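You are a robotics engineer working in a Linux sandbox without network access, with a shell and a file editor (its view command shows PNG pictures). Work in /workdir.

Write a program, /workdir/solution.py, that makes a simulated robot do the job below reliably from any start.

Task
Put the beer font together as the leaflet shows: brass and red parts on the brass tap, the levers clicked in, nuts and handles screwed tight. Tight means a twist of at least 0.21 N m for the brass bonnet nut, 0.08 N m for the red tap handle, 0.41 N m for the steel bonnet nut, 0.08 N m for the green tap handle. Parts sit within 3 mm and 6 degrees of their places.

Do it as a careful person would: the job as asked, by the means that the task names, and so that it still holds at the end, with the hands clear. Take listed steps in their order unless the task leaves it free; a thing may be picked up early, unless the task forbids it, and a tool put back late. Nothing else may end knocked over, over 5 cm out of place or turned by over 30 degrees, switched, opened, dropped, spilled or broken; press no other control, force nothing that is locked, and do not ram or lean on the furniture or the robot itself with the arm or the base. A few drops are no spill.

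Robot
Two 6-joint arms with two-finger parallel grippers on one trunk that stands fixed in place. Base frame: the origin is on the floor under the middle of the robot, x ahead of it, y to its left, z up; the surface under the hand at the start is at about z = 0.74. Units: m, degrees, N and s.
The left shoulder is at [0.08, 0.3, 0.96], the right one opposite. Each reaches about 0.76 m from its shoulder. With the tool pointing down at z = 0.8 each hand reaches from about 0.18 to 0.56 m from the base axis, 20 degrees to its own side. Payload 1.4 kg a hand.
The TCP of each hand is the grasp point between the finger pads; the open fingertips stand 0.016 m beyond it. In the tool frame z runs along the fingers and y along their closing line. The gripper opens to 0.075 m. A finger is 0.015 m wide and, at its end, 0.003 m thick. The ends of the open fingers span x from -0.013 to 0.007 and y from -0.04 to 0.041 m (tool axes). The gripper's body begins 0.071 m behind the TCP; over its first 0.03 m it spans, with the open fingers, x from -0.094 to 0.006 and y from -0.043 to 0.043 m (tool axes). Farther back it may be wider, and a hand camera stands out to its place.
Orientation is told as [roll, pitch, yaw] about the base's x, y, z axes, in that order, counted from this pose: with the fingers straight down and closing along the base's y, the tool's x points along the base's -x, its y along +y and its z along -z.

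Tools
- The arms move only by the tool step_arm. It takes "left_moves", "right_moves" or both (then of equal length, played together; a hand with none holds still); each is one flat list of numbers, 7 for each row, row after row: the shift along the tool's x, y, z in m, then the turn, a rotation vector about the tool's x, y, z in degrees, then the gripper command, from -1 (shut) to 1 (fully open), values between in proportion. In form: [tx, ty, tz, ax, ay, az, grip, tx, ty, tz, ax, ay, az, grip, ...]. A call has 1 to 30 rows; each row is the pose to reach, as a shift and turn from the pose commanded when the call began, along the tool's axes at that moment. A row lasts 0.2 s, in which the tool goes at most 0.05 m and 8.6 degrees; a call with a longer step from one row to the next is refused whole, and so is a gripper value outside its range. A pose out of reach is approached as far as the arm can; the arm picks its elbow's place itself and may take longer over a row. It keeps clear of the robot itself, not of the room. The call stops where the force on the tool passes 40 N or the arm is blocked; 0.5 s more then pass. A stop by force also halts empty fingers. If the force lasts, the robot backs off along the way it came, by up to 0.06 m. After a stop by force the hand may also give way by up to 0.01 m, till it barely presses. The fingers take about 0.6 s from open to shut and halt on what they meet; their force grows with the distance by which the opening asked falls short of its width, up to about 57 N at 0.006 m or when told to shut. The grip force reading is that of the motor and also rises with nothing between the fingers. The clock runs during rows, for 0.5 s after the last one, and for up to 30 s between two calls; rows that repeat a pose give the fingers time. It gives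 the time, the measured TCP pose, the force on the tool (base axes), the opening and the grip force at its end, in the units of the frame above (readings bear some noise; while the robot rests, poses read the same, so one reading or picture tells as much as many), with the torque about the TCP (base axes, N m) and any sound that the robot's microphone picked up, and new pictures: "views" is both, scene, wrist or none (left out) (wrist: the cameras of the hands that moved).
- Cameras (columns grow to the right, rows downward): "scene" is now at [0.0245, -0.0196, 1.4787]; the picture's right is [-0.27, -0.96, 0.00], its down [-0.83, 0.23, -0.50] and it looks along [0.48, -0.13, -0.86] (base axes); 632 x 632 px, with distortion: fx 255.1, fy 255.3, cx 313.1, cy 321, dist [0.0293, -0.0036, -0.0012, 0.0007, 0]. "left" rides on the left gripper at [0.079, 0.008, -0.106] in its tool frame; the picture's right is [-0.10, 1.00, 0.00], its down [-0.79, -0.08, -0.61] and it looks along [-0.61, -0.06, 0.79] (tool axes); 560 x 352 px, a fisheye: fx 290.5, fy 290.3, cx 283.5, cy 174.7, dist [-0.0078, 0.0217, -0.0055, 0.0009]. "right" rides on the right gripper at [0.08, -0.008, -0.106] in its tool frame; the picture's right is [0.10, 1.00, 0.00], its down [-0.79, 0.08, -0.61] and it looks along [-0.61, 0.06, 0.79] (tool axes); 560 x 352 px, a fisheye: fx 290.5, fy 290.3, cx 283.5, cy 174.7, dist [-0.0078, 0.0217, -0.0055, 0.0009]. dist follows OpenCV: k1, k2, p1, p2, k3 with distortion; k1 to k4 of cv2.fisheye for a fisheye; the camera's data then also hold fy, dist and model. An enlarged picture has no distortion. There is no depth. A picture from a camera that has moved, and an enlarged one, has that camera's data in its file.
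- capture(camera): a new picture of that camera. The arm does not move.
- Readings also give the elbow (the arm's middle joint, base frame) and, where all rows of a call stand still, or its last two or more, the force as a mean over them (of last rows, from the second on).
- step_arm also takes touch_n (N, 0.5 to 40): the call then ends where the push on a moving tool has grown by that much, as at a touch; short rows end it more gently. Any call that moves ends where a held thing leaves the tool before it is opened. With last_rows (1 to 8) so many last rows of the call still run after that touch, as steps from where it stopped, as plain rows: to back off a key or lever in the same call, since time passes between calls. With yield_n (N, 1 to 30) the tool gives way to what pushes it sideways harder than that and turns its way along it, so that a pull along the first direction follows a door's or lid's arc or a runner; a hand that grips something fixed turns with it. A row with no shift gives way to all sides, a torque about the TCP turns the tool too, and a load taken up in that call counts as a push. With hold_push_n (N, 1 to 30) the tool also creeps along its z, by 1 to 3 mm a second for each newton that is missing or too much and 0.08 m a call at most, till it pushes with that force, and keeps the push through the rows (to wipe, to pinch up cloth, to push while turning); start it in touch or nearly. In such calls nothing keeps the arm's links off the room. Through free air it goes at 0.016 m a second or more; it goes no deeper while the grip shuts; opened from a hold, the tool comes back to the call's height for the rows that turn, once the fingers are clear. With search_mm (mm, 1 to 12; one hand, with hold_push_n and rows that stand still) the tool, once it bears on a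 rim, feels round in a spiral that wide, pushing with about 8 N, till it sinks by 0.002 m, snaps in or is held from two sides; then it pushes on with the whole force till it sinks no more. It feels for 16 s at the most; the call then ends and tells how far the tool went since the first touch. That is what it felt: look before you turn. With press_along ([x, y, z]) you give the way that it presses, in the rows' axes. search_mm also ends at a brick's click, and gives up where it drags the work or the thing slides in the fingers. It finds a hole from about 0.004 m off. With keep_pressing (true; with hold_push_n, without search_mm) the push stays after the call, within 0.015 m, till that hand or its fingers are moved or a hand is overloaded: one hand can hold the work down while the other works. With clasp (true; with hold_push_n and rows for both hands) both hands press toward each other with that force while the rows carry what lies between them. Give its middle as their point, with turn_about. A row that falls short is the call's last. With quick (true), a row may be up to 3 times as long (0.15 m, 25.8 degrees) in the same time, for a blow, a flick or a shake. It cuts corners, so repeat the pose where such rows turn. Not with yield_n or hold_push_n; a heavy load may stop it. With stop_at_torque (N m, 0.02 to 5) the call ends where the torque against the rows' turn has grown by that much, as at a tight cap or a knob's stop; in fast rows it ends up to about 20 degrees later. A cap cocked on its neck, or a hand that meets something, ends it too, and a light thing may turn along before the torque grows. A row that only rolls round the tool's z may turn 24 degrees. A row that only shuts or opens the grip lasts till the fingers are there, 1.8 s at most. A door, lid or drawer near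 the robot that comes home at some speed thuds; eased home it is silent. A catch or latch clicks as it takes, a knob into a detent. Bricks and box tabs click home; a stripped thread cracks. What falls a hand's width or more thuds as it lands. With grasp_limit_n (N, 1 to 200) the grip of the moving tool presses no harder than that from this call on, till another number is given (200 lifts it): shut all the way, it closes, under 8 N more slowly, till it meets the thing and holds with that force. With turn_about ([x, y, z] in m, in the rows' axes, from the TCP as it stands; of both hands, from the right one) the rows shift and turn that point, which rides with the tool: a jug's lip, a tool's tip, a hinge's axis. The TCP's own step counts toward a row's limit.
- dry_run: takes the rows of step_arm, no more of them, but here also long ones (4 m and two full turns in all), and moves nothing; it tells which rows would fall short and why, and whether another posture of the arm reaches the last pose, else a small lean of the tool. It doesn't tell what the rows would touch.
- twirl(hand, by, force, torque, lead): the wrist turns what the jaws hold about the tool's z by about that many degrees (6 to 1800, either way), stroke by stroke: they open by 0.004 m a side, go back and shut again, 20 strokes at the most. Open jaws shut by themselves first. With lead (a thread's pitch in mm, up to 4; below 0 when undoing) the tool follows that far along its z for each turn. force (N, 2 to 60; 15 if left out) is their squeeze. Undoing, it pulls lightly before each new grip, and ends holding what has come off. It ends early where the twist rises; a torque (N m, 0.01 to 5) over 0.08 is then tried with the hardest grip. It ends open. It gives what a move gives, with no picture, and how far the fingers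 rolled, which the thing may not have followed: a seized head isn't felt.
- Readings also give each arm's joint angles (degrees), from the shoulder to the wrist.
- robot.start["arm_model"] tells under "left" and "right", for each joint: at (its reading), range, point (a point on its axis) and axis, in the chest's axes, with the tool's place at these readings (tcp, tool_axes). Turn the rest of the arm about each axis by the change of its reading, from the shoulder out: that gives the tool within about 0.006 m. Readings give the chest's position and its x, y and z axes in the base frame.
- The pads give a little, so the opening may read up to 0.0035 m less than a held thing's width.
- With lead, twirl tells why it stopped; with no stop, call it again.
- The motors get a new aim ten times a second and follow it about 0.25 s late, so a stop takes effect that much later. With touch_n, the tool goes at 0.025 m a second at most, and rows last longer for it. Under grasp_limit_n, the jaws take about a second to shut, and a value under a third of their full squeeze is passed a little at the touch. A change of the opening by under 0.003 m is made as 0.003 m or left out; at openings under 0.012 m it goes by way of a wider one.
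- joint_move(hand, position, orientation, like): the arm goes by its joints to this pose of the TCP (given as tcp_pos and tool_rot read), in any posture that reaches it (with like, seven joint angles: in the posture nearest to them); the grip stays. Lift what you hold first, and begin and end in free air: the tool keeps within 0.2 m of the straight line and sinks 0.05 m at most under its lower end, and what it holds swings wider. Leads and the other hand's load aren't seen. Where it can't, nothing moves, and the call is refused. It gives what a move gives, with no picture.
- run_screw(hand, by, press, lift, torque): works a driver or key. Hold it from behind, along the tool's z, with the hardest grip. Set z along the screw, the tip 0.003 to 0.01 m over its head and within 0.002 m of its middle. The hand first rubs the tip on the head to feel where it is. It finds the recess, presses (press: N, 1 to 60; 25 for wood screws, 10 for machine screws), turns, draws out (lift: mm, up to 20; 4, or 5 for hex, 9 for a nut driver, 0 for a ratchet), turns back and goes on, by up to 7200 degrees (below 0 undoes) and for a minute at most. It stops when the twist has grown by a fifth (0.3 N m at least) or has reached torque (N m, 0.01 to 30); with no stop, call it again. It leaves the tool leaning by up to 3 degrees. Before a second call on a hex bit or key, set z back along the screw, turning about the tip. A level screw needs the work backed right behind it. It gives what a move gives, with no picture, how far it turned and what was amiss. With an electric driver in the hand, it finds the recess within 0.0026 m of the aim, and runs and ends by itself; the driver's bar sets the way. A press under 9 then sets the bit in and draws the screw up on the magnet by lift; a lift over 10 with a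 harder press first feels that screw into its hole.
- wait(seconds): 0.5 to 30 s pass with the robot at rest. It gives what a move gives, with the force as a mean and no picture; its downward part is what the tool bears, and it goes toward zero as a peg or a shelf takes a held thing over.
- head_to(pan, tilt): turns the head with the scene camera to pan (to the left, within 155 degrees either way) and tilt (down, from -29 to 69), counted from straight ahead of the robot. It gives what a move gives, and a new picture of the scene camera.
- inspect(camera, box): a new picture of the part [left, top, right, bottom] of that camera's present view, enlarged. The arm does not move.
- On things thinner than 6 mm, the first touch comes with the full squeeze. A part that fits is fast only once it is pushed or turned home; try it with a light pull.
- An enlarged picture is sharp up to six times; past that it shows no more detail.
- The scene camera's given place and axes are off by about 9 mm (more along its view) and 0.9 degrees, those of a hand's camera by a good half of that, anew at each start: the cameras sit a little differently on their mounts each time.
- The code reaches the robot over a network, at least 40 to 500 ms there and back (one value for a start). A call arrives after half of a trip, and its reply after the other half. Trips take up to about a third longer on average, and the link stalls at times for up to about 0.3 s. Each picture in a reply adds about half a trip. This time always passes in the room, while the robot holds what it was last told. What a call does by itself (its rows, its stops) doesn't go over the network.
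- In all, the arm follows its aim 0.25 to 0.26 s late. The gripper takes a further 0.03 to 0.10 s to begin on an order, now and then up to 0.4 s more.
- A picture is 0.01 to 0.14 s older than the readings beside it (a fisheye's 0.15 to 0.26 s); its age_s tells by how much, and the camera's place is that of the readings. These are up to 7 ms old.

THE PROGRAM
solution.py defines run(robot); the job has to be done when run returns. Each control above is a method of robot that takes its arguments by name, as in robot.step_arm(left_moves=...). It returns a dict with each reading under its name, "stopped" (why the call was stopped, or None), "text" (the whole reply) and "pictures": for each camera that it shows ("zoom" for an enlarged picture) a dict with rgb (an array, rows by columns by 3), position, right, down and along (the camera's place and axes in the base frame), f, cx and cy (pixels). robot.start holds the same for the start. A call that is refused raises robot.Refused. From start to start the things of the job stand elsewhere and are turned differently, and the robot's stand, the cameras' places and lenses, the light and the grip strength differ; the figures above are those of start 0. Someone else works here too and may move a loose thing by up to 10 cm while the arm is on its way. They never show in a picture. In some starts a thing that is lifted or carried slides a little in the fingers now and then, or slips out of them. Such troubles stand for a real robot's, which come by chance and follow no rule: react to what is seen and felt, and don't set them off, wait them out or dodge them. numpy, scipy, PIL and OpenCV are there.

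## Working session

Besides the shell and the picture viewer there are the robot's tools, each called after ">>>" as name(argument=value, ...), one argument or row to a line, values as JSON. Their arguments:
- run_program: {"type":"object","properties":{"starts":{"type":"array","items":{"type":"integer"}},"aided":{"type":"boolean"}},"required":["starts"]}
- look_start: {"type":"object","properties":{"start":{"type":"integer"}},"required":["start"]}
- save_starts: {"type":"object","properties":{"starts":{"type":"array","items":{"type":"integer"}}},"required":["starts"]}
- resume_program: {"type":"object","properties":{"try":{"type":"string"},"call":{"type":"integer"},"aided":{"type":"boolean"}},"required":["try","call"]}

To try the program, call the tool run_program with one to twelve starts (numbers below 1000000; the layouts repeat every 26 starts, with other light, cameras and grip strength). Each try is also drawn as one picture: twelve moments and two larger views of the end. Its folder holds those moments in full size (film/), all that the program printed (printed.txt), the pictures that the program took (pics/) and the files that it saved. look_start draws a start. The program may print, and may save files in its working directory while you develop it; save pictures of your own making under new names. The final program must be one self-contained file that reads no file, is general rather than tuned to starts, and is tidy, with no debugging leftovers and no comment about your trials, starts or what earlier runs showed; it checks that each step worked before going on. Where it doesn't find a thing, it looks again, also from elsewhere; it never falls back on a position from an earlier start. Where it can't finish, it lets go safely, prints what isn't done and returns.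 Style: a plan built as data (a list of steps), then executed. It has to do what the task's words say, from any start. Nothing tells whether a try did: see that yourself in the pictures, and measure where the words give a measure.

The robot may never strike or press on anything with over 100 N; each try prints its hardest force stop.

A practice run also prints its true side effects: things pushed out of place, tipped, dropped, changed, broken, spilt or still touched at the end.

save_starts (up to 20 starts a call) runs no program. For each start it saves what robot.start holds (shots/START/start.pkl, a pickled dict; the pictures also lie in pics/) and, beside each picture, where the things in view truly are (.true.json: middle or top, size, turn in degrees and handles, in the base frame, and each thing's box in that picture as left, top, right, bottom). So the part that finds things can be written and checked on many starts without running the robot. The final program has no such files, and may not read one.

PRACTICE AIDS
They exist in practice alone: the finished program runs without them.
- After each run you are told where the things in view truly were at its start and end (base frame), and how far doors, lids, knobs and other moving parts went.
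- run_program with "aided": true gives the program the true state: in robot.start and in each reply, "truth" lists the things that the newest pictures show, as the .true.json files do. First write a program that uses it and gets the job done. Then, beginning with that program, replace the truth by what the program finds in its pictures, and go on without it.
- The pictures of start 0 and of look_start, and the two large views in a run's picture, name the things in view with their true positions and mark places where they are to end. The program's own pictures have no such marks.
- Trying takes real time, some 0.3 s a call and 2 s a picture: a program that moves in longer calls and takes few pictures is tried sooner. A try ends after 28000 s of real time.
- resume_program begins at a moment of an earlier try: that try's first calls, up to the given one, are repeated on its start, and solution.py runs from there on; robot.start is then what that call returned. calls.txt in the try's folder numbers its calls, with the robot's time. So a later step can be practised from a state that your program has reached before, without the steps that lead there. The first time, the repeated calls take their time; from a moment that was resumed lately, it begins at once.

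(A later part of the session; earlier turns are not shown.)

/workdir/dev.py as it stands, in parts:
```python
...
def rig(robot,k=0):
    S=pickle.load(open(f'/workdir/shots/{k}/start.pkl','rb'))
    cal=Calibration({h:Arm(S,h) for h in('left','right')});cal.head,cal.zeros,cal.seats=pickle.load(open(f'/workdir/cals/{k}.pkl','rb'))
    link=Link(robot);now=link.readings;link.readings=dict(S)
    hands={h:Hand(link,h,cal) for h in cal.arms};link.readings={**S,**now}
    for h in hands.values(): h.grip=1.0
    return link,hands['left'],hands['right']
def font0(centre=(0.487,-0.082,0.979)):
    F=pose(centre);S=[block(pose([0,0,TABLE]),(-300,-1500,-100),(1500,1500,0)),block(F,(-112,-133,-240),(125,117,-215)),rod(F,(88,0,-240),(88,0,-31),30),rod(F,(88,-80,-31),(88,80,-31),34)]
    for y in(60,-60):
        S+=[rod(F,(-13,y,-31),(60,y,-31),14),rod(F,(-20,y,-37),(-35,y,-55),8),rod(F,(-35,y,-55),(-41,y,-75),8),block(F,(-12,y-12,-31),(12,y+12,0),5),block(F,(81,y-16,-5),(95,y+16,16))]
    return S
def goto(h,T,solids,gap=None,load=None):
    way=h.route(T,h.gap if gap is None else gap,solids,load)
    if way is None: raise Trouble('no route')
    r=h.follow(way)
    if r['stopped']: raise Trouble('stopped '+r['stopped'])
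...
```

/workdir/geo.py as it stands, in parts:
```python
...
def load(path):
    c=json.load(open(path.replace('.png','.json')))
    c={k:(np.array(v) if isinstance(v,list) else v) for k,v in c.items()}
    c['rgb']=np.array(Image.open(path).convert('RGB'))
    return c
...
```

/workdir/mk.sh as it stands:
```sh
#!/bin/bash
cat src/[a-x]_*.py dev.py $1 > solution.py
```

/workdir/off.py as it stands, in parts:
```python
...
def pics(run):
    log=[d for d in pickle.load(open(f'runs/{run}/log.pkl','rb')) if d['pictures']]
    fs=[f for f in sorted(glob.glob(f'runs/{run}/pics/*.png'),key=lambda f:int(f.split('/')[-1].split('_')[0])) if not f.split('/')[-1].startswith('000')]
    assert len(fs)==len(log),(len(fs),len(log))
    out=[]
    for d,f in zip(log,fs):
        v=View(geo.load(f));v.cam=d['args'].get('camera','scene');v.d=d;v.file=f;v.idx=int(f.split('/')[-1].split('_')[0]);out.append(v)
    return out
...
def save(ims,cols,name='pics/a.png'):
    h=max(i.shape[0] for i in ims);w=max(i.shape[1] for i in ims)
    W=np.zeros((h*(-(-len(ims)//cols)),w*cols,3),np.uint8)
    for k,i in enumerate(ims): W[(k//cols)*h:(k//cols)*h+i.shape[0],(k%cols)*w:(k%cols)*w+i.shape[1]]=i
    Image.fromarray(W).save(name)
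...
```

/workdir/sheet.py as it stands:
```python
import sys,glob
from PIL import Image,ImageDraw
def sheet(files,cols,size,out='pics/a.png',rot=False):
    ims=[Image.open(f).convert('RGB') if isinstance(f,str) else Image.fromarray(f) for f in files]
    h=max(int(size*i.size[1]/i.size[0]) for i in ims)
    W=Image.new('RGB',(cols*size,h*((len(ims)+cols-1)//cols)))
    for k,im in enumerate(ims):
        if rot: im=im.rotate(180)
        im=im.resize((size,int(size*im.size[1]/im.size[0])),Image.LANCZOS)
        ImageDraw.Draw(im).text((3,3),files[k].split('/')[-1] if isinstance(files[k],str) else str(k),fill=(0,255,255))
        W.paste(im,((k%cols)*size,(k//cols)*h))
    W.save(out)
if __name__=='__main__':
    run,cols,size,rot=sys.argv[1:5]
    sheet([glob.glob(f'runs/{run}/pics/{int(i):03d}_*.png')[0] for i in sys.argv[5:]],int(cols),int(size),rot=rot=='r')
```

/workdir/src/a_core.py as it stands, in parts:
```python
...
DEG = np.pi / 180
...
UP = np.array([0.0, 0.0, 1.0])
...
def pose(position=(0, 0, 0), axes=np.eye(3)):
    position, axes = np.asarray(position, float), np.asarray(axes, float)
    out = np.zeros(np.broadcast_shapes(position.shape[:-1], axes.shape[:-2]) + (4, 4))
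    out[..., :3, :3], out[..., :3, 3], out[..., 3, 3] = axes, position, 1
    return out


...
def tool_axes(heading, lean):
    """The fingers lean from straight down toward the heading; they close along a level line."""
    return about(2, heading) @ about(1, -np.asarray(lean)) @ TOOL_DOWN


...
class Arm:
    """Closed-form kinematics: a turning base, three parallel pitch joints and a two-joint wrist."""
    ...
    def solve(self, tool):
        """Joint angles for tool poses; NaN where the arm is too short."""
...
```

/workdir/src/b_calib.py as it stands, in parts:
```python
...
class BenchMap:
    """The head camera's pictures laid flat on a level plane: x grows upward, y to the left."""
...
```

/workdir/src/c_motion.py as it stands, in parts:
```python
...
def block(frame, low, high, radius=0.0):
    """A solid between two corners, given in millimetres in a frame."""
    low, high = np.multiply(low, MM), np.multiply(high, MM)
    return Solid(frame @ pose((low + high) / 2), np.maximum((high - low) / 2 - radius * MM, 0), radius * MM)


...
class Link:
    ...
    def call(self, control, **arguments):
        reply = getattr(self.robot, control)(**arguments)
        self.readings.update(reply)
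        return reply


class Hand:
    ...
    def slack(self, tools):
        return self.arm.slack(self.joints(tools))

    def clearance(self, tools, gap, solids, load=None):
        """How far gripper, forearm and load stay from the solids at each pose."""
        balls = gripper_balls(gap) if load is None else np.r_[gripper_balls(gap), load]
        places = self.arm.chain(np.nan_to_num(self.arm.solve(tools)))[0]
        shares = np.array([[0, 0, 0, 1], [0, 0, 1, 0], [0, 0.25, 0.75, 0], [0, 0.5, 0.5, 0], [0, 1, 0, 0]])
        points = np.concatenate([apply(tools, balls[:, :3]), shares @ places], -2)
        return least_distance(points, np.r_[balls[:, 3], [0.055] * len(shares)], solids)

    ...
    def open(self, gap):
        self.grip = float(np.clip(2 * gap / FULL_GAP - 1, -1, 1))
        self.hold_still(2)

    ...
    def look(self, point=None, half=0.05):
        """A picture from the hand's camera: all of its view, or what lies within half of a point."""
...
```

>>> run_program(
  starts=[7,8,9,10,11,12,13,14,15,30,31,32],
  aided=true,
)

```text
start 7: the program ran to its end; ended at 6 s after 12 calls; force stops 0; side effects: none; picture: runs/010_start7/film.png
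truly, at the start (base frame, m): white bearing ring middle [0.422, 0.198, 0.767], turned 93.0 degrees; brass collar middle [0.635, 0.204, 0.745], turned 107.0 degrees; red beer badge middle [0.53, 0.178, 0.797], turned -95.0 degrees; white bearing ring middle [0.431, -0.314, 0.767], turned 106.0 degrees; steel collar middle [0.589, -0.285, 0.745], turned 131.0 degrees; green beer badge middle [0.614, -0.48, 0.797], turned -87.0 degrees; brass tap lever middle [0.433, 0.077, 0.746], turned 123.0 degrees; brass bonnet nut middle [0.399, -0.105, 0.749], turned 16.0 degrees; red tap handle middle [0.56, 0.386, 0.752], turned 87.0 degrees; steel tap lever middle [0.492, -0.455, 0.746], turned 19.0 degrees; steel bonnet nut middle [0.512, 0.09, 0.749], turned 108.0 degrees; green tap handle middle [0.452, -0.135, 0.764], turned -36.0 degrees; steel parts holder middle [0.433, -0.319, 0.757], turned -74.0 degrees; brass parts holder middle [0.422, 0.193, 0.757], turned -87.0 degrees; red badge holder middle [0.533, 0.208, 0.755], turned -95.0 degrees; green badge holder middle [0.613, -0.45, 0.755], turned -87.0 degrees
truly, at the end (base frame, m): white bearing ring middle [0.422, 0.198, 0.767], turned 93.0 degrees; brass collar middle [0.635, 0.204, 0.745], turned 107.0 degrees; red beer badge middle [0.53, 0.178, 0.797], turned -95.0 degrees; white bearing ring middle [0.431, -0.314, 0.767], turned 106.0 degrees; steel collar middle [0.589, -0.285, 0.745], turned 131.0 degrees; green beer badge middle [0.614, -0.48, 0.797], turned -87.0 degrees; brass tap lever middle [0.433, 0.077, 0.746], turned 123.0 degrees; brass bonnet nut middle [0.399, -0.105, 0.749], turned 16.0 degrees; red tap handle middle [0.56, 0.386, 0.752], turned 87.0 degrees; steel tap lever middle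 [0.492, -0.455, 0.746], turned 19.0 degrees; steel bonnet nut middle [0.512, 0.09, 0.749], turned 108.0 degrees; green tap handle middle [0.452, -0.135, 0.764], turned -36.0 degrees; folded teal t-shirt middle [0.307, 0.601, 0.79], turned -90.0 degrees; folded teal t-shirt middle [0.306, 0.596, 0.77], turned -89.0 degrees; folded teal t-shirt middle [0.311, 0.602, 0.75], turned -91.0 degrees; brush strip middle [0.394, -0.712, 0.826], turned -90.0 degrees

start 8: the program ran to its end; ended at 8 s after 12 calls; force stops 0; side effects: none; picture: runs/010_start8/film.png
truly, at the start (base frame, m): white bearing ring middle [0.387, 0.17, 0.767], turned 90.0 degrees; brass collar middle [0.353, 0.021, 0.745], turned -7.0 degrees; red beer badge middle [0.468, 0.225, 0.797], turned -99.0 degrees; white bearing ring middle [0.388, -0.38, 0.767], turned 91.0 degrees; steel collar middle [0.529, -0.508, 0.745], turned -93.0 degrees; green beer badge middle [0.517, -0.438, 0.797], turned -98.0 degrees; brass tap lever middle [0.435, 0.323, 0.746], turned 26.0 degrees; brass bonnet nut middle [0.576, 0.162, 0.749], turned -115.0 degrees; red tap handle middle [0.331, 0.277, 0.752], turned 168.0 degrees; steel tap lever middle [0.417, -0.25, 0.746], turned -143.0 degrees; steel bonnet nut middle [0.355, -0.247, 0.749], turned 1.0 degrees; green tap handle middle [0.372, -0.145, 0.752], turned 105.0 degrees; steel parts holder middle [0.388, -0.385, 0.757], turned -89.0 degrees; red badge holder middle [0.472, 0.254, 0.755], turned -99.0 degrees; brass parts holder middle [0.387, 0.165, 0.757], turned -90.0 degrees; green badge holder middle [0.521, -0.408, 0.755], turned -98.0 degrees
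truly, at the end (base frame, m): white bearing ring middle [0.387, 0.17, 0.767], turned 90.0 degrees; brass collar middle [0.353, 0.021, 0.745], turned -7.0 degrees; red beer badge middle [0.468, 0.225, 0.797], turned -99.0 degrees; white bearing ring middle [0.388, -0.38, 0.767], turned 91.0 degrees; steel collar middle [0.529, -0.508, 0.745], turned -93.0 degrees; green beer badge middle [0.517, -0.438, 0.797], turned -98.0 degrees; brass tap lever middle [0.435, 0.323, 0.746], turned 26.0 degrees; brass bonnet nut middle [0.576, 0.162, 0.749], turned -115.0 degrees; red tap handle middle [0.331, 0.277, 0.752], turned 168.0 degrees; steel tap lever middle [0.417, -0.25, 0.746], turned -143.0 degrees; steel bonnet nut middle [0.355, -0.247, 0.749], turned 1.0 degrees; green tap handle middle [0.372, -0.145, 0.752], turned 105.0 degrees; folded teal t-shirt middle [0.257, 0.601, 0.79], turned -90.0 degrees; folded teal t-shirt middle [0.256, 0.596, 0.77], turned -89.0 degrees; folded teal t-shirt middle [0.261, 0.602, 0.75], turned -91.0 degrees; brush strip middle [0.344, -0.712, 0.826], turned -90.0 degrees

start 9: the program ran to its end; ended at 5 s after 12 calls; force stops 0; side effects: none; picture: runs/010_start9/film.png
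truly, at the start (base frame, m): white bearing ring middle [0.389, 0.395, 0.767], turned 83.0 degrees; brass collar middle [0.462, 0.47, 0.745], turned 14.0 degrees; red beer badge middle [0.504, 0.308, 0.797], turned -86.0 degrees; white bearing ring middle [0.376, -0.176, 0.767], turned 87.0 degrees; steel collar middle [0.28, -0.244, 0.745], turned 58.0 degrees; green beer badge middle [0.495, -0.245, 0.797], turned -71.0 degrees; brass tap lever middle [0.351, 0.079, 0.746], turned 156.0 degrees; brass bonnet nut middle [0.445, 0.233, 0.749], turned -172.0 degrees; red tap handle middle [0.386, 0.206, 0.752], turned 75.0 degrees; steel tap lever middle [0.377, -0.328, 0.746], turned 177.0 degrees; steel bonnet nut middle [0.329, -0.062, 0.749], turned 172.0 degrees; green tap handle middle [0.309, 0.05, 0.752], turned -79.0 degrees; brass parts holder middle [0.389, 0.39, 0.757], turned -97.0 degrees; red badge holder middle [0.502, 0.338, 0.755], turned -86.0 degrees; green badge holder middle [0.485, -0.217, 0.755], turned -71.0 degrees; steel parts holder middle [0.376, -0.181, 0.757], turned -93.0 degrees
truly, at the end (base frame, m): white bearing ring middle [0.389, 0.395, 0.767], turned 83.0 degrees; brass collar middle [0.462, 0.47, 0.745], turned 14.0 degrees; red beer badge middle [0.504, 0.308, 0.797], turned -86.0 degrees; white bearing ring middle [0.376, -0.176, 0.767], turned 87.0 degrees; steel collar middle [0.28, -0.244, 0.745], turned 58.0 degrees; green beer badge middle [0.495, -0.245, 0.797], turned -71.0 degrees; brass tap lever middle [0.351, 0.079, 0.746], turned 156.0 degrees; brass bonnet nut middle [0.445, 0.233, 0.749], turned -172.0 degrees; red tap handle middle [0.386, 0.206, 0.752], turned 75.0 degrees; steel tap lever middle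 [0.377, -0.328, 0.746], turned 177.0 degrees; steel bonnet nut middle [0.329, -0.062, 0.749], turned 172.0 degrees; green tap handle middle [0.309, 0.05, 0.752], turned -79.0 degrees; brush strip middle [0.294, -0.562, 0.826], turned -90.0 degrees; brush strip middle [0.294, -0.614, 0.826], turned -90.0 degrees; brush strip middle [0.294, -0.666, 0.826], turned -90.0 degrees; brush strip middle [0.294, -0.718, 0.826], turned -90.0 degrees

start 10: the program ran to its end; ended at 7 s after 12 calls; force stops 0; side effects: none; picture: runs/010_start10/film.png
truly, at the start (base frame, m): white bearing ring middle [0.33, 0.15, 0.767], turned 102.0 degrees; brass collar middle [0.527, 0.225, 0.745], turned -102.0 degrees; red beer badge middle [0.418, 0.175, 0.797], turned -97.0 degrees; white bearing ring middle [0.343, -0.396, 0.767], turned 92.0 degrees; steel collar middle [0.27, -0.224, 0.745], turned -49.0 degrees; green beer badge middle [0.441, -0.475, 0.797], turned -75.0 degrees; brass tap lever middle [0.463, 0.014, 0.746], turned -135.0 degrees; brass bonnet nut middle [0.592, 0.045, 0.749], turned 129.0 degrees; red tap handle middle [0.354, -0.012, 0.752], turned 169.0 degrees; steel tap lever middle [0.516, -0.524, 0.746], turned -14.0 degrees; steel bonnet nut middle [0.514, -0.314, 0.749], turned 78.0 degrees; green tap handle middle [0.356, -0.286, 0.76], turned 148.0 degrees; red badge holder middle [0.422, 0.204, 0.755], turned -97.0 degrees; steel parts holder middle [0.343, -0.401, 0.757], turned -88.0 degrees; green badge holder middle [0.433, -0.446, 0.755], turned -75.0 degrees; brass parts holder middle [0.331, 0.145, 0.757], turned -78.0 degrees
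truly, at the end (base frame, m): white bearing ring middle [0.33, 0.15, 0.767], turned 102.0 degrees; brass collar middle [0.527, 0.225, 0.745], turned -102.0 degrees; red beer badge middle [0.418, 0.175, 0.797], turned -97.0 degrees; white bearing ring middle [0.343, -0.396, 0.767], turned 92.0 degrees; steel collar middle [0.27, -0.224, 0.745], turned -49.0 degrees; green beer badge middle [0.441, -0.475, 0.797], turned -75.0 degrees; brass tap lever middle [0.463, 0.014, 0.746], turned -135.0 degrees; brass bonnet nut middle [0.592, 0.045, 0.749], turned 129.0 degrees; red tap handle middle [0.354, -0.012, 0.752], turned 169.0 degrees; steel tap lever middle [0.516, -0.524, 0.746], turned -14.0 degrees; steel bonnet nut middle [0.514, -0.314, 0.749], turned 78.0 degrees; green tap handle middle [0.356, -0.286, 0.76], turned 148.0 degrees; folded teal t-shirt middle [0.207, 0.551, 0.79], turned -90.0 degrees; folded teal t-shirt middle [0.206, 0.546, 0.77], turned -89.0 degrees; folded teal t-shirt middle [0.211, 0.552, 0.75], turned -91.0 degrees; brush strip middle [0.294, -0.762, 0.826], turned -90.0 degrees

start 11: the program ran to its end; ended at 7 s after 12 calls; force stops 0; side effects: none; picture: runs/010_start11/film.png
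truly, at the start (base frame, m): white bearing ring middle [0.404, 0.231, 0.767], turned 86.0 degrees; brass collar middle [0.542, 0.295, 0.745], turned 116.0 degrees; red beer badge middle [0.581, 0.13, 0.797], turned -57.0 degrees; white bearing ring middle [0.378, -0.328, 0.767], turned 91.0 degrees; steel collar middle [0.395, -0.17, 0.745], turned 138.0 degrees; green beer badge middle [0.461, -0.368, 0.797], turned -92.0 degrees; brass tap lever middle [0.329, 0.09, 0.746], turned -137.0 degrees; brass bonnet nut middle [0.373, -0.129, 0.749], turned -44.0 degrees; red tap handle middle [0.649, 0.114, 0.752], turned -72.0 degrees; steel tap lever middle [0.345, -0.034, 0.746], turned 125.0 degrees; steel bonnet nut middle [0.452, -0.489, 0.749], turned 88.0 degrees; green tap handle middle [0.592, -0.465, 0.752], turned 0.0 degrees; steel parts holder middle [0.378, -0.333, 0.757], turned -89.0 degrees; green badge holder middle [0.462, -0.338, 0.755], turned -92.0 degrees; brass parts holder middle [0.404, 0.226, 0.757], turned -94.0 degrees; red badge holder middle [0.565, 0.156, 0.755], turned -57.0 degrees
truly, at the end (base frame, m): white bearing ring middle [0.404, 0.231, 0.767], turned 86.0 degrees; brass collar middle [0.542, 0.295, 0.745], turned 116.0 degrees; red beer badge middle [0.581, 0.13, 0.797], turned -57.0 degrees; white bearing ring middle [0.378, -0.328, 0.767], turned 91.0 degrees; steel collar middle [0.395, -0.17, 0.745], turned 138.0 degrees; green beer badge middle [0.461, -0.368, 0.797], turned -92.0 degrees; brass tap lever middle [0.329, 0.09, 0.746], turned -137.0 degrees; brass bonnet nut middle [0.373, -0.129, 0.749], turned -44.0 degrees; red tap handle middle [0.649, 0.114, 0.752], turned -72.0 degrees; steel tap lever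 middle [0.345, -0.034, 0.746], turned 125.0 degrees; steel bonnet nut middle [0.452, -0.489, 0.749], turned 88.0 degrees; green tap handle middle [0.592, -0.465, 0.752], turned 0.0 degrees; folded teal t-shirt middle [0.257, 0.601, 0.79], turned -90.0 degrees; folded teal t-shirt middle [0.256, 0.596, 0.77], turned -89.0 degrees; brush strip middle [0.344, -0.712, 0.826], turned -90.0 degrees; folded teal t-shirt middle [0.261, 0.602, 0.75], turned -91.0 degrees

start 12: the program ran to its end; ended at 6 s after 12 calls; force stops 0; side effects: none; picture: runs/010_start12/film.png
truly, at the start (base frame, m): white bearing ring middle [0.378, 0.284, 0.767], turned 84.0 degrees; brass collar middle [0.546, 0.341, 0.745], turned 54.0 degrees; red beer badge middle [0.585, 0.158, 0.797], turned -99.0 degrees; white bearing ring middle [0.398, -0.344, 0.767], turned 96.0 degrees; steel collar middle [0.58, -0.2, 0.745], turned -147.0 degrees; green beer badge middle [0.497, -0.344, 0.797], turned -82.0 degrees; brass tap lever middle [0.433, 0.282, 0.746], turned 53.0 degrees; brass bonnet nut middle [0.356, -0.092, 0.749], turned 90.0 degrees; red tap handle middle [0.52, 0.143, 0.752], turned 0.0 degrees; steel tap lever middle [0.571, -0.442, 0.746], turned 166.0 degrees; steel bonnet nut middle [0.569, -0.305, 0.749], turned -59.0 degrees; green tap handle middle [0.326, -0.187, 0.752], turned 150.0 degrees; brass parts holder middle [0.377, 0.279, 0.757], turned -96.0 degrees; steel parts holder middle [0.399, -0.349, 0.757], turned -84.0 degrees; green badge holder middle [0.493, -0.315, 0.755], turned -82.0 degrees; red badge holder middle [0.59, 0.188, 0.755], turned -99.0 degrees
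truly, at the end (base frame, m): white bearing ring middle [0.378, 0.284, 0.767], turned 84.0 degrees; brass collar middle [0.546, 0.341, 0.745], turned 54.0 degrees; red beer badge middle [0.585, 0.158, 0.797], turned -99.0 degrees; white bearing ring middle [0.398, -0.344, 0.767], turned 96.0 degrees; steel collar middle [0.58, -0.2, 0.745], turned -147.0 degrees; green beer badge middle [0.497, -0.344, 0.797], turned -82.0 degrees; brass tap lever middle [0.433, 0.282, 0.746], turned 53.0 degrees; brass bonnet nut middle [0.356, -0.092, 0.749], turned 90.0 degrees; red tap handle middle [0.52, 0.143, 0.752], turned 0.0 degrees; steel tap lever middle [0.571, -0.442, 0.746], turned 166.0 degrees; steel bonnet nut middle [0.569, -0.305, 0.749], turned -59.0 degrees; green tap handle middle [0.326, -0.187, 0.752], turned 150.0 degrees; brush strip middle [0.344, -0.662, 0.826], turned -90.0 degrees; folded teal t-shirt middle [0.257, 0.651, 0.79], turned -90.0 degrees; folded teal t-shirt middle [0.256, 0.646, 0.77], turned -89.0 degrees; brush strip middle [0.344, -0.714, 0.826], turned -90.0 degrees

start 13: the program ran to its end; ended at 7 s after 12 calls; force stops 0; side effects: none; picture: runs/010_start13/film.png
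truly, at the start (base frame, m): white bearing ring middle [0.363, 0.243, 0.767], turned 96.0 degrees; brass collar middle [0.523, 0.213, 0.745], turned -52.0 degrees; red beer badge middle [0.438, 0.213, 0.797], turned -93.0 degrees; white bearing ring middle [0.322, -0.337, 0.767], turned 89.0 degrees; steel collar middle [0.296, -0.456, 0.745], turned -180.0 degrees; green beer badge middle [0.496, -0.381, 0.797], turned -102.0 degrees; brass tap lever middle [0.325, 0.33, 0.746], turned 135.0 degrees; brass bonnet nut middle [0.32, 0.025, 0.749], turned -153.0 degrees; red tap handle middle [0.487, 0.268, 0.762], turned 48.0 degrees; steel tap lever middle [0.455, -0.537, 0.746], turned -61.0 degrees; steel bonnet nut middle [0.338, -0.047, 0.749], turned 0.0 degrees; green tap handle middle [0.354, -0.163, 0.752], turned -137.0 degrees; brass parts holder middle [0.364, 0.238, 0.757], turned -84.0 degrees; red badge holder middle [0.439, 0.243, 0.755], turned -93.0 degrees; steel parts holder middle [0.322, -0.342, 0.757], turned -91.0 degrees; green badge holder middle [0.503, -0.351, 0.755], turned -102.0 degrees
truly, at the end (base frame, m): white bearing ring middle [0.363, 0.243, 0.767], turned 96.0 degrees; brass collar middle [0.523, 0.213, 0.745], turned -52.0 degrees; red beer badge middle [0.438, 0.213, 0.797], turned -93.0 degrees; white bearing ring middle [0.322, -0.337, 0.767], turned 89.0 degrees; steel collar middle [0.296, -0.456, 0.745], turned -180.0 degrees; green beer badge middle [0.496, -0.381, 0.797], turned -102.0 degrees; brass tap lever middle [0.325, 0.33, 0.746], turned 135.0 degrees; brass bonnet nut middle [0.32, 0.025, 0.749], turned -153.0 degrees; red tap handle middle [0.487, 0.268, 0.762], turned 48.0 degrees; steel tap lever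 middle [0.455, -0.537, 0.746], turned -61.0 degrees; steel bonnet nut middle [0.338, -0.047, 0.749], turned 0.0 degrees; green tap handle middle [0.354, -0.163, 0.752], turned -137.0 degrees; folded teal t-shirt middle [0.207, 0.601, 0.79], turned -90.0 degrees; folded teal t-shirt middle [0.206, 0.596, 0.77], turned -89.0 degrees; brush strip middle [0.294, -0.712, 0.826], turned -90.0 degrees; folded teal t-shirt middle [0.211, 0.602, 0.75], turned -91.0 degrees

start 14: the program ran to its end; ended at 8 s after 12 calls; force stops 0; side effects: none; picture: runs/010_start14/film.png
truly, at the start (base frame, m): white bearing ring middle [0.388, 0.129, 0.767], turned 83.0 degrees; brass collar middle [0.342, -0.092, 0.745], turned -74.0 degrees; red beer badge middle [0.491, 0.222, 0.797], turned -92.0 degrees; white bearing ring middle [0.365, -0.276, 0.767], turned 89.0 degrees; steel collar middle [0.371, -0.031, 0.745], turned -102.0 degrees; green beer badge middle [0.463, -0.321, 0.797], turned -87.0 degrees; brass tap lever middle [0.57, 0.295, 0.746], turned 10.0 degrees; brass bonnet nut middle [0.321, 0.049, 0.749], turned 6.0 degrees; red tap handle middle [0.421, 0.353, 0.752], turned -136.0 degrees; steel tap lever middle [0.538, -0.383, 0.746], turned 168.0 degrees; steel bonnet nut middle [0.381, 0.007, 0.749], turned 60.0 degrees; green tap handle middle [0.375, -0.079, 0.752], turned -150.0 degrees; steel parts holder middle [0.365, -0.281, 0.757], turned -91.0 degrees; green badge holder middle [0.462, -0.291, 0.755], turned -87.0 degrees; red badge holder middle [0.492, 0.252, 0.755], turned -92.0 degrees; brass parts holder middle [0.388, 0.124, 0.757], turned -97.0 degrees
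truly, at the end (base frame, m): white bearing ring middle [0.388, 0.129, 0.767], turned 83.0 degrees; brass collar middle [0.342, -0.092, 0.745], turned -74.0 degrees; red beer badge middle [0.491, 0.222, 0.797], turned -92.0 degrees; white bearing ring middle [0.365, -0.276, 0.767], turned 89.0 degrees; steel collar middle [0.371, -0.031, 0.745], turned -102.0 degrees; green beer badge middle [0.463, -0.321, 0.797], turned -87.0 degrees; brass tap lever middle [0.57, 0.295, 0.746], turned 10.0 degrees; brass bonnet nut middle [0.321, 0.049, 0.749], turned 6.0 degrees; red tap handle middle [0.421, 0.353, 0.752], turned -136.0 degrees; steel tap lever middle [0.538, -0.383, 0.746], turned 168.0 degrees; steel bonnet nut middle [0.381, 0.007, 0.749], turned 60.0 degrees; green tap handle middle [0.375, -0.079, 0.752], turned -150.0 degrees; brush strip middle [0.344, -0.662, 0.826], turned -90.0 degrees; folded teal t-shirt middle [0.257, 0.651, 0.79], turned -90.0 degrees; folded teal t-shirt middle [0.256, 0.646, 0.77], turned -89.0 degrees; brush strip middle [0.344, -0.714, 0.826], turned -90.0 degrees

start 15: the program ran to its end; ended at 7 s after 12 calls; force stops 0; side effects: none; picture: runs/010_start15/film.png
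truly, at the start (base frame, m): white bearing ring middle [0.356, 0.177, 0.767], turned 88.0 degrees; brass collar middle [0.369, 0.309, 0.745], turned -102.0 degrees; red beer badge middle [0.483, 0.126, 0.797], turned -98.0 degrees; white bearing ring middle [0.376, -0.309, 0.767], turned 88.0 degrees; steel collar middle [0.452, -0.287, 0.745], turned -97.0 degrees; green beer badge middle [0.47, -0.427, 0.797], turned -94.0 degrees; brass tap lever middle [0.473, 0.061, 0.746], turned 104.0 degrees; brass bonnet nut middle [0.601, 0.099, 0.749], turned -134.0 degrees; red tap handle middle [0.579, 0.174, 0.752], turned -54.0 degrees; steel tap lever middle [0.472, -0.512, 0.746], turned 176.0 degrees; steel bonnet nut middle [0.378, -0.065, 0.749], turned -102.0 degrees; green tap handle middle [0.52, -0.32, 0.752], turned 35.0 degrees; steel parts holder middle [0.376, -0.314, 0.757], turned -92.0 degrees; green badge holder middle [0.472, -0.398, 0.755], turned -94.0 degrees; brass parts holder middle [0.355, 0.172, 0.757], turned -92.0 degrees; red badge holder middle [0.487, 0.156, 0.755], turned -98.0 degrees
truly, at the end (base frame, m): white bearing ring middle [0.356, 0.177, 0.767], turned 88.0 degrees; brass collar middle [0.369, 0.309, 0.745], turned -102.0 degrees; red beer badge middle [0.483, 0.126, 0.797], turned -98.0 degrees; white bearing ring middle [0.376, -0.309, 0.767], turned 88.0 degrees; steel collar middle [0.452, -0.287, 0.745], turned -97.0 degrees; green beer badge middle [0.47, -0.427, 0.797], turned -94.0 degrees; brass tap lever middle [0.473, 0.061, 0.746], turned 104.0 degrees; brass bonnet nut middle [0.601, 0.099, 0.749], turned -134.0 degrees; red tap handle middle [0.579, 0.174, 0.752], turned -54.0 degrees; steel tap lever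 middle [0.472, -0.512, 0.746], turned 176.0 degrees; steel bonnet nut middle [0.378, -0.065, 0.749], turned -102.0 degrees; green tap handle middle [0.52, -0.32, 0.752], turned 35.0 degrees; folded teal t-shirt middle [0.257, 0.601, 0.79], turned -90.0 degrees; folded teal t-shirt middle [0.256, 0.596, 0.77], turned -89.0 degrees; folded teal t-shirt middle [0.261, 0.602, 0.75], turned -91.0 degrees; brush strip middle [0.344, -0.712, 0.826], turned -90.0 degrees

start 30: the program ran to its end; ended at 8 s after 12 calls; force stops 0; side effects: none; picture: runs/010_start30/film.png
truly, at the start (base frame, m): white bearing ring middle [0.332, 0.292, 0.767], turned 94.0 degrees; brass collar middle [0.319, 0.408, 0.745], turned -15.0 degrees; red beer badge middle [0.432, 0.254, 0.797], turned -108.0 degrees; white bearing ring middle [0.364, -0.231, 0.767], turned 94.0 degrees; steel collar middle [0.533, -0.268, 0.745], turned -128.0 degrees; green beer badge middle [0.446, -0.258, 0.797], turned -87.0 degrees; brass tap lever middle [0.369, 0.119, 0.749], turned 158.0 degrees; brass bonnet nut middle [0.525, 0.306, 0.749], turned 77.0 degrees; red tap handle middle [0.302, 0.145, 0.752], turned 86.0 degrees; steel tap lever middle [0.326, -0.223, 0.755], turned 149.0 degrees; steel bonnet nut middle [0.302, -0.088, 0.749], turned -1.0 degrees; green tap handle middle [0.286, 0.006, 0.752], turned 143.0 degrees; red badge holder middle [0.442, 0.283, 0.755], turned -108.0 degrees; brass parts holder middle [0.333, 0.287, 0.757], turned -86.0 degrees; steel parts holder middle [0.365, -0.236, 0.757], turned -86.0 degrees; green badge holder middle [0.445, -0.228, 0.755], turned -87.0 degrees
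truly, at the end (base frame, m): white bearing ring middle [0.332, 0.292, 0.767], turned 94.0 degrees; brass collar middle [0.319, 0.408, 0.745], turned -15.0 degrees; red beer badge middle [0.432, 0.254, 0.797], turned -108.0 degrees; white bearing ring middle [0.364, -0.231, 0.767], turned 94.0 degrees; steel collar middle [0.533, -0.268, 0.745], turned -128.0 degrees; green beer badge middle [0.446, -0.258, 0.797], turned -87.0 degrees; brass tap lever middle [0.369, 0.119, 0.749], turned 158.0 degrees; brass bonnet nut middle [0.525, 0.306, 0.749], turned 77.0 degrees; red tap handle middle [0.302, 0.145, 0.752], turned 86.0 degrees; steel tap lever middle [0.326, -0.223, 0.755], turned 149.0 degrees; steel bonnet nut middle [0.302, -0.088, 0.749], turned -1.0 degrees; green tap handle middle [0.286, 0.006, 0.752], turned 143.0 degrees; brush strip middle [0.294, -0.612, 0.826], turned -90.0 degrees; brush strip middle [0.294, -0.664, 0.826], turned -90.0 degrees; brush strip middle [0.294, -0.716, 0.826], turned -90.0 degrees; folded teal t-shirt middle [0.207, 0.701, 0.79], turned -90.0 degrees

start 31: the program ran to its end; ended at 6 s after 12 calls; force stops 0; side effects: none; picture: runs/010_start31/film.png
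truly, at the start (base frame, m): white bearing ring middle [0.41, 0.139, 0.767], turned 87.0 degrees; brass collar middle [0.522, 0.079, 0.745], turned -65.0 degrees; red beer badge middle [0.633, 0.131, 0.797], turned -55.0 degrees; white bearing ring middle [0.399, -0.421, 0.767], turned 91.0 degrees; steel collar middle [0.485, -0.497, 0.745], turned -80.0 degrees; green beer badge middle [0.574, -0.533, 0.797], turned -111.0 degrees; brass tap lever middle [0.363, -0.046, 0.745], turned 113.0 degrees; brass bonnet nut middle [0.446, -0.153, 0.749], turned -88.0 degrees; red tap handle middle [0.631, -0.001, 0.756], turned 21.0 degrees; steel tap lever middle [0.378, -0.32, 0.746], turned 178.0 degrees; steel bonnet nut middle [0.39, -0.114, 0.749], turned -136.0 degrees; green tap handle middle [0.458, -0.087, 0.765], turned 120.0 degrees; steel parts holder middle [0.4, -0.426, 0.757], turned -89.0 degrees; brass parts holder middle [0.41, 0.134, 0.757], turned -93.0 degrees; folded teal t-shirt middle [0.307, 0.551, 0.79], turned -90.0 degrees; folded teal t-shirt middle [0.306, 0.546, 0.77], turned -89.0 degrees
truly, at the end (base frame, m): white bearing ring middle [0.41, 0.139, 0.767], turned 87.0 degrees; brass collar middle [0.522, 0.079, 0.745], turned -65.0 degrees; red beer badge middle [0.633, 0.131, 0.797], turned -55.0 degrees; white bearing ring middle [0.399, -0.421, 0.767], turned 91.0 degrees; steel collar middle [0.485, -0.497, 0.745], turned -80.0 degrees; green beer badge middle [0.574, -0.533, 0.797], turned -111.0 degrees; brass tap lever middle [0.363, -0.046, 0.745], turned 113.0 degrees; brass bonnet nut middle [0.446, -0.153, 0.749], turned -88.0 degrees; red tap handle middle [0.631, -0.001, 0.756], turned 21.0 degrees; steel tap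 lever middle [0.378, -0.32, 0.746], turned 178.0 degrees; steel bonnet nut middle [0.39, -0.114, 0.749], turned -136.0 degrees; green tap handle middle [0.458, -0.087, 0.765], turned 120.0 degrees; folded teal t-shirt middle [0.307, 0.551, 0.79], turned -90.0 degrees; folded teal t-shirt middle [0.306, 0.546, 0.77], turned -89.0 degrees; folded teal t-shirt middle [0.311, 0.552, 0.75], turned -91.0 degrees; brush strip middle [0.394, -0.762, 0.826], turned -90.0 degrees

start 32: the program ran to its end; ended at 9 s after 12 calls; force stops 0; side effects: none; picture: runs/010_start32/film.png
truly, at the start (base frame, m): white bearing ring middle [0.49, 0.285, 0.767], turned 90.0 degrees; brass collar middle [0.489, 0.381, 0.745], turned 172.0 degrees; red beer badge middle [0.667, 0.287, 0.797], turned -97.0 degrees; white bearing ring middle [0.486, -0.293, 0.767], turned 78.0 degrees; steel collar middle [0.437, -0.172, 0.745], turned -134.0 degrees; green beer badge middle [0.592, -0.339, 0.797], turned -80.0 degrees; brass tap lever middle [0.423, 0.396, 0.746], turned 142.0 degrees; brass bonnet nut middle [0.477, 0.064, 0.749], turned -93.0 degrees; red tap handle middle [0.426, 0.231, 0.752], turned 151.0 degrees; steel tap lever middle [0.488, -0.348, 0.762], turned -135.0 degrees; steel bonnet nut middle [0.556, -0.437, 0.749], turned -179.0 degrees; green tap handle middle [0.605, -0.185, 0.752], turned -134.0 degrees; steel parts holder middle [0.485, -0.298, 0.757], turned -102.0 degrees; brass parts holder middle [0.49, 0.28, 0.757], turned -90.0 degrees; green badge holder middle [0.587, -0.309, 0.755], turned -80.0 degrees; red badge holder middle [0.671, 0.316, 0.755], turned -97.0 degrees
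truly, at the end (base frame, m): white bearing ring middle [0.49, 0.285, 0.767], turned 90.0 degrees; brass collar middle [0.489, 0.381, 0.745], turned 172.0 degrees; red beer badge middle [0.667, 0.287, 0.797], turned -97.0 degrees; white bearing ring middle [0.486, -0.293, 0.767], turned 78.0 degrees; steel collar middle [0.437, -0.172, 0.745], turned -134.0 degrees; green beer badge middle [0.592, -0.339, 0.797], turned -80.0 degrees; brass tap lever middle [0.423, 0.396, 0.746], turned 142.0 degrees; brass bonnet nut middle [0.477, 0.064, 0.749], turned -93.0 degrees; red tap handle middle [0.426, 0.231, 0.752], turned 151.0 degrees; steel tap lever middle [0.488, -0.348, 0.762], turned -135.0 degrees; steel bonnet nut middle [0.556, -0.437, 0.749], turned -179.0 degrees; green tap handle middle [0.605, -0.185, 0.752], turned -134.0 degrees; brush strip middle [0.444, -0.612, 0.826], turned -90.0 degrees; folded teal t-shirt middle [0.357, 0.701, 0.79], turned -90.0 degrees; grey pot ring middle [0.275, -0.7, 0.757], turned 90.0 degrees; brush strip middle [0.444, -0.664, 0.826], turned -90.0 degrees
```

```bash
cd /workdir && cat >> off.py <<'E'
def truth(run):
    T={}
    for d in pickle.load(open(f'runs/{run}/log.pkl','rb')):
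        for t in d.get('truth',[]):
            n=t['name']
            if n=='white bearing ring': n=('brass' if t['centre'][1]>0 else 'steel')+' ring'
            T.setdefault(n,t)
    return T
E
cat > t7.py <<'E'
from off import *
ims=[]
for k in (7,10,13,14,30,32):
    V=pics(f'010_start{k}');b=BenchMap(V[1:9],(0.22,-0.62),(0.75,0.56),0.00125);ims.append(b.rgb.astype(np.uint8));print(k,[int(v.focal[0]) for v in V])
save(ims,2)
E
python3 t7.py
```

```text
7 [289, 1899, 1747, 1768, 1941, 1688, 1530, 1543, 1739, 1038]
10 [238, 1892, 1756, 1759, 1946, 1700, 1524, 1530, 1723, 1042]
13 [239, 1903, 1765, 1769, 1931, 1691, 1518, 1533, 1733, 1033]
14 [274, 1897, 1757, 1759, 1941, 1692, 1527, 1538, 1729, 1036]
30 [248, 1896, 1750, 1773, 1953, 1681, 1516, 1535, 1740, 1038]
32 [232, 1896, 1754, 1778, 1948, 1678, 1519, 1535, 1741, 1039]
```

View /workdir/pics/a.png

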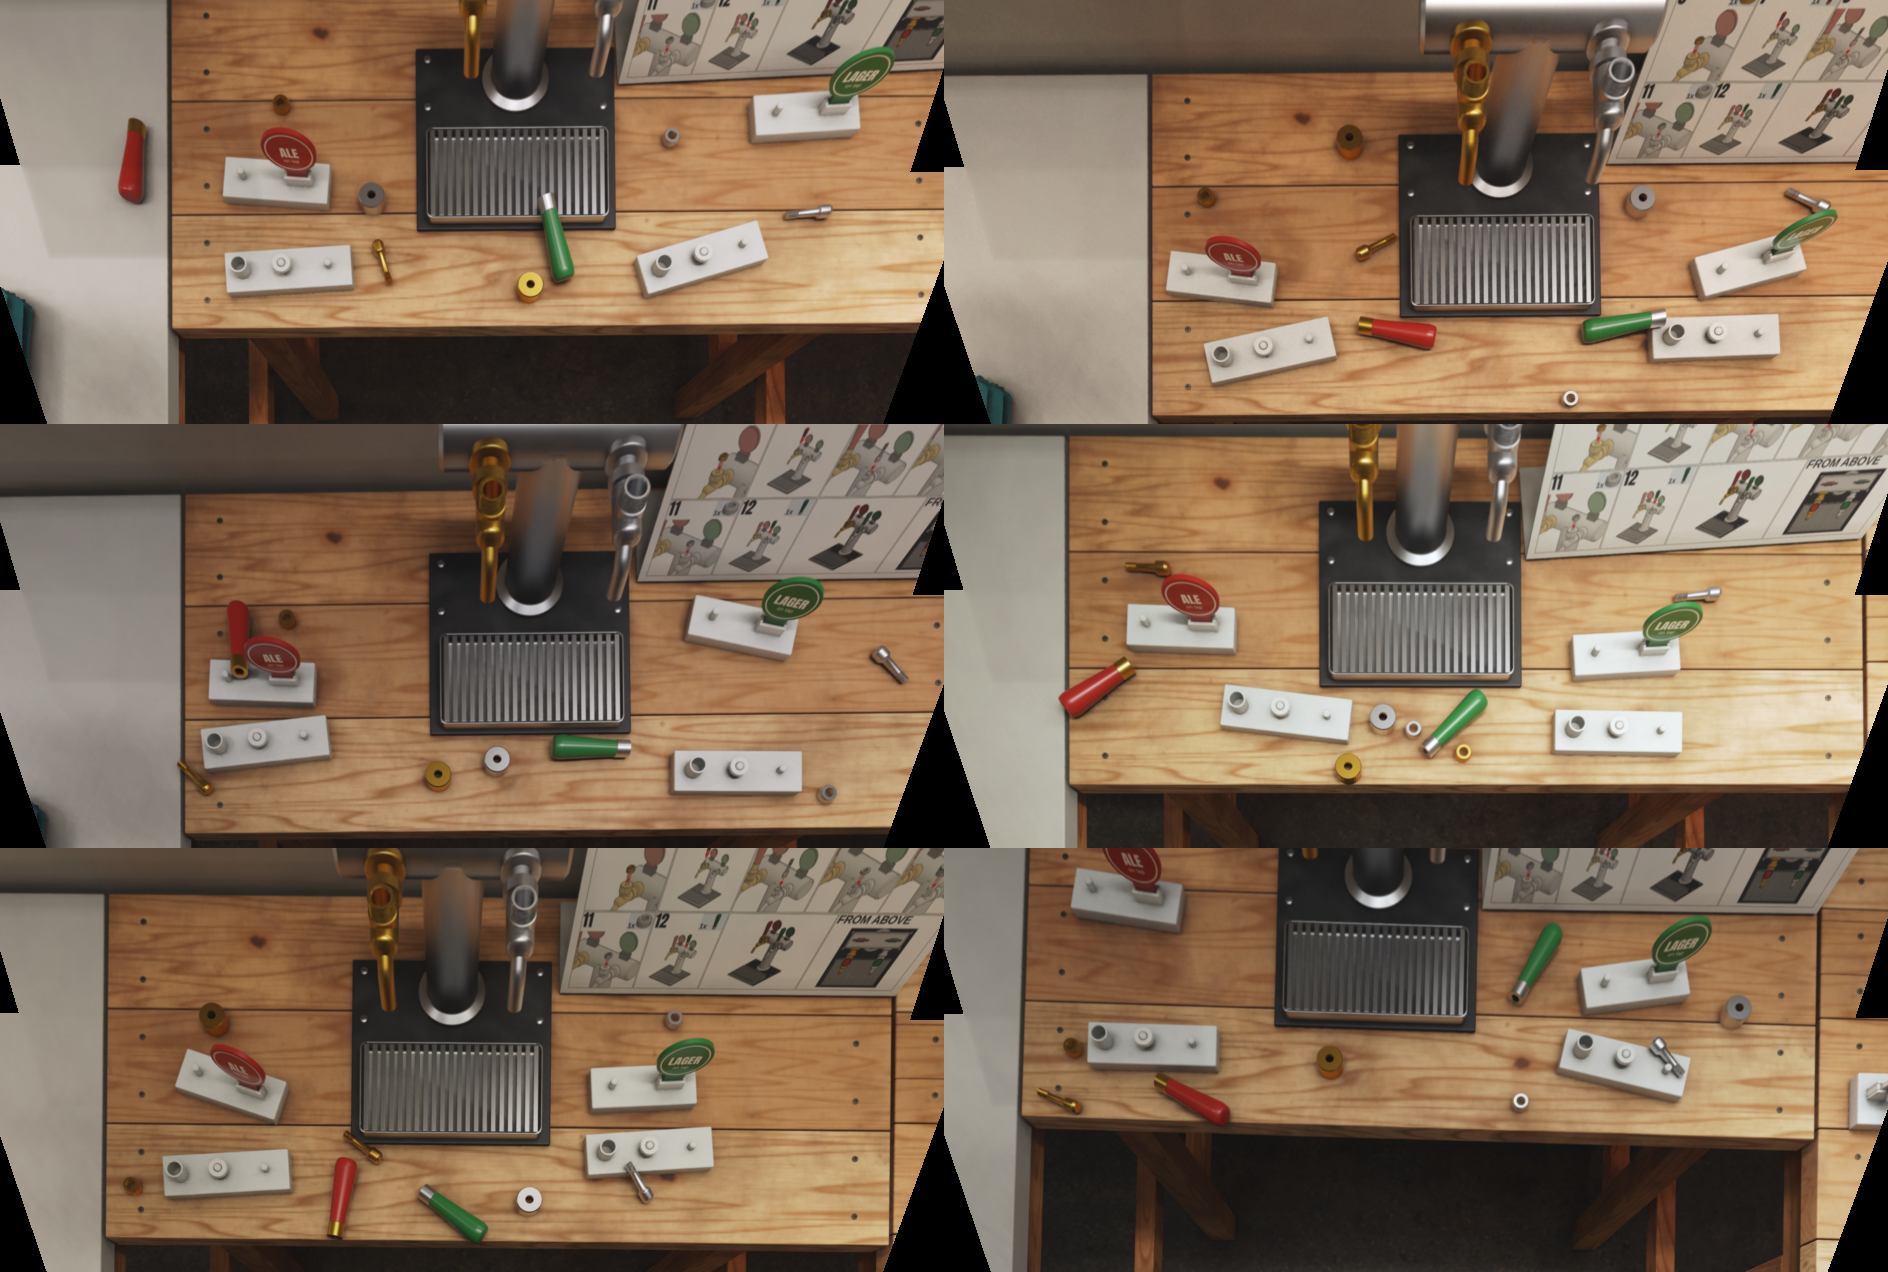

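```bash
cd /workdir && cat > t8.py <<'E'
from off import *
S=pickle.load(open('shots/0/start.pkl','rb'));A={h:Arm(S,h) for h in('left','right')}
leans=np.arange(0,101,1)*DEG
def rng(h,p,hd,sl=4):
    T=pose(p,tool_axes(hd*DEG+0*leans,leans));ok=A[h].slack(A[h].solve(T))>sl*DEG
    return f'{leans[ok].min()/DEG:3.0f}' if ok.any() else '  -'
for dx,dy in((0,-.05),(0,0),(0,.1),(.05,0),(.05,.05),(.05,.15),(.1,-.05),(.1,0),(.15,.1),(.15,0.05),(.15,0)):
    s=f'{dx:.2f} {dy:+.2f} '
    for y,n in((.06,'brass'),(-.06,'steel')):
        p=np.array([0.487+dx,-0.082+dy+y,1.035]);b=p+[0.088,0,0.02]
        s+=f'| {n} tap '
        for h in A:
            hd=np.degrees(np.arctan2(*(p-A[h].base)[1::-1]));s+=rng(h,p,hd)
        s+=' rim '+''.join(rng(h,b,0) for h in A)+' pinch '+rng('left',b+[0,.015,0],-90)+rng('right',b-[0,.015,0],90)
    print(s)
E
python3 t8.py
```

```text
0.00 -0.05 | brass tap  41 24 rim  66 45 pinch  79 81| steel tap  58 18 rim   - 36 pinch   -  -
0.00 +0.00 | brass tap  34 29 rim  57 51 pinch  77 77| steel tap  50 20 rim  81 39 pinch  86  -
0.00 +0.10 | brass tap  24 41 rim  45 67 pinch  81 79| steel tap  37 27 rim  61 49 pinch  77 78
0.05 +0.00 | brass tap  42 38 rim  66 60 pinch  89 87| steel tap  58 28 rim  95 48 pinch   -  -
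0.05 +0.05 | brass tap  37 43 rim  59 67 pinch  87 89| steel tap  51 32 rim  79 52 pinch   -  -
0.05 +0.15 | brass tap  29 56 rim  49 89 pinch   -  -| steel tap  39 41 rim  62 64 pinch  87 88
0.10 -0.05 | brass tap  56 42 rim  88 64 pinch   -  -| steel tap  75 35 rim   - 55 pinch   -  -
0.10 +0.00 | brass tap  51 46 rim  77 70 pinch   -  -| steel tap  66 37 rim   - 58 pinch   -  -
0.15 +0.10 | brass tap  51 67 rim  75  - pinch   -  -| steel tap  62 54 rim   - 80 pinch   -  -
0.15 +0.05 | brass tap  55 61 rim  82 96 pinch   -  -| steel tap  69 50 rim   - 73 pinch   -  -
0.15 +0.00 | brass tap  60 55 rim  94 83 pinch   -  -| steel tap  77 47 rim   - 69 pinch   -  -
```

```bash
cd /workdir && cat > e4.py <<'E'
def main(robot):
    link,L,R=rig(robot)
    S=font0()+[block(np.eye(4),(-200,-400,0),(130,400,930))]
    T={t['name']:t for t in robot.start['truth']}
    S+=[block(pose(T[n]['centre']),(-30,-80,-60),(30,80,45)) for n in('red beer badge','green beer badge')]
    for h,c,hd,ln,back,half in ((L,(0.327,0.179,0.76),-90,40,0.03,0.08),(L,(0.327,0.179,0.76),-20,0,0.06,0.08),(L,(0.327,0.184,0.765),-40,35,0.03,0.025),(L,(0.327,0.184,0.765),-20,-15,0.03,0.025),(L,(0.432,0.171,0.79),0,45,0.05,0.06),(L,(0.432,0.171,0.79),-85,40,0.06,0.06),
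             (R,(0.509,-0.449,0.79),-5,45,0.05,0.06),(R,(0.355,-0.199,0.752),30,0,0.04,0.06),(R,(0.355,-0.199,0.752),90,0,0.04,0.06)):
        c=np.array(c);A=tool_axes(hd*DEG,ln*DEG)
        for up in (0,0.01,0.02,0.03,0.045,0.06,0.09):
            G=pose(c-A@[-0.01,0,back]+UP*up,A)
            if h.slack(G)>0.03 and h.clearance(G[None],0.075,S)[0]>0.008: break
        else: print('skip',c,hd,ln);continue
        try: goto(h,G,S)
        except Trouble as e: print(e);continue
        link.call('wait',seconds=0.5);h.look(c,half)
E
./mk.sh e4.py
```

```text
(no output)
```

>>> run_program(
  starts=[0],
  aided=true,
)

```text
start 0: the program ran to its end; ended at 11 s after 9 calls; force stops 0; side effects: bf brass holder is still touched; picture: runs/011_start0/film.png
truly, at the start (base frame, m): white bearing ring middle [0.328, 0.184, 0.767], turned 79.0 degrees; brass collar middle [0.313, 0.025, 0.745], turned 40.0 degrees; red beer badge middle [0.432, 0.171, 0.797], turned -86.0 degrees; white bearing ring middle [0.42, -0.368, 0.767], turned 93.0 degrees; steel collar middle [0.272, -0.469, 0.745], turned -36.0 degrees; green beer badge middle [0.509, -0.449, 0.797], turned -93.0 degrees; brass tap lever middle [0.538, 0.062, 0.746], turned 10.0 degrees; brass bonnet nut middle [0.346, 0.3, 0.749], turned -43.0 degrees; red tap handle middle [0.535, 0.22, 0.752], turned 13.0 degrees; steel tap lever middle [0.326, -0.475, 0.746], turned -112.0 degrees; steel bonnet nut middle [0.305, -0.027, 0.749], turned -13.0 degrees; green tap handle middle [0.355, -0.199, 0.752], turned -176.0 degrees; steel parts holder middle [0.42, -0.373, 0.757], turned -87.0 degrees; red badge holder middle [0.43, 0.2, 0.755], turned -86.0 degrees; brass parts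 holder middle [0.327, 0.179, 0.757], turned -101.0 degrees; green badge holder middle [0.511, -0.419, 0.755], turned -93.0 degrees
truly, at the end (base frame, m): white bearing ring middle [0.327, 0.185, 0.767], turned 80.0 degrees; brass collar middle [0.313, 0.025, 0.745], turned 40.0 degrees; red beer badge middle [0.432, 0.171, 0.797], turned -86.0 degrees; white bearing ring middle [0.42, -0.368, 0.767], turned 93.0 degrees; steel collar middle [0.272, -0.469, 0.745], turned -36.0 degrees; green beer badge middle [0.509, -0.449, 0.797], turned -93.0 degrees; brass tap lever middle [0.538, 0.062, 0.746], turned 10.0 degrees; brass bonnet nut middle [0.346, 0.3, 0.749], turned -43.0 degrees; red tap handle middle [0.535, 0.22, 0.752], turned 13.0 degrees; steel tap lever middle [0.326, -0.475, 0.746], turned -112.0 degrees; steel bonnet nut middle [0.305, -0.027, 0.749], turned -13.0 degrees; green tap handle middle [0.355, -0.199, 0.752], turned -176.0 degrees; brass parts holder middle [0.326, 0.18, 0.757], turned -100.0 degrees; red badge holder middle [0.43, 0.2, 0.755], turned -86.0 degrees; green badge holder middle [0.511, -0.419, 0.755], turned -93.0 degrees; steel parts holder middle [0.42, -0.373, 0.757], turned -87.0 degrees
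no route
no route
no route
no route
no route
no route
```

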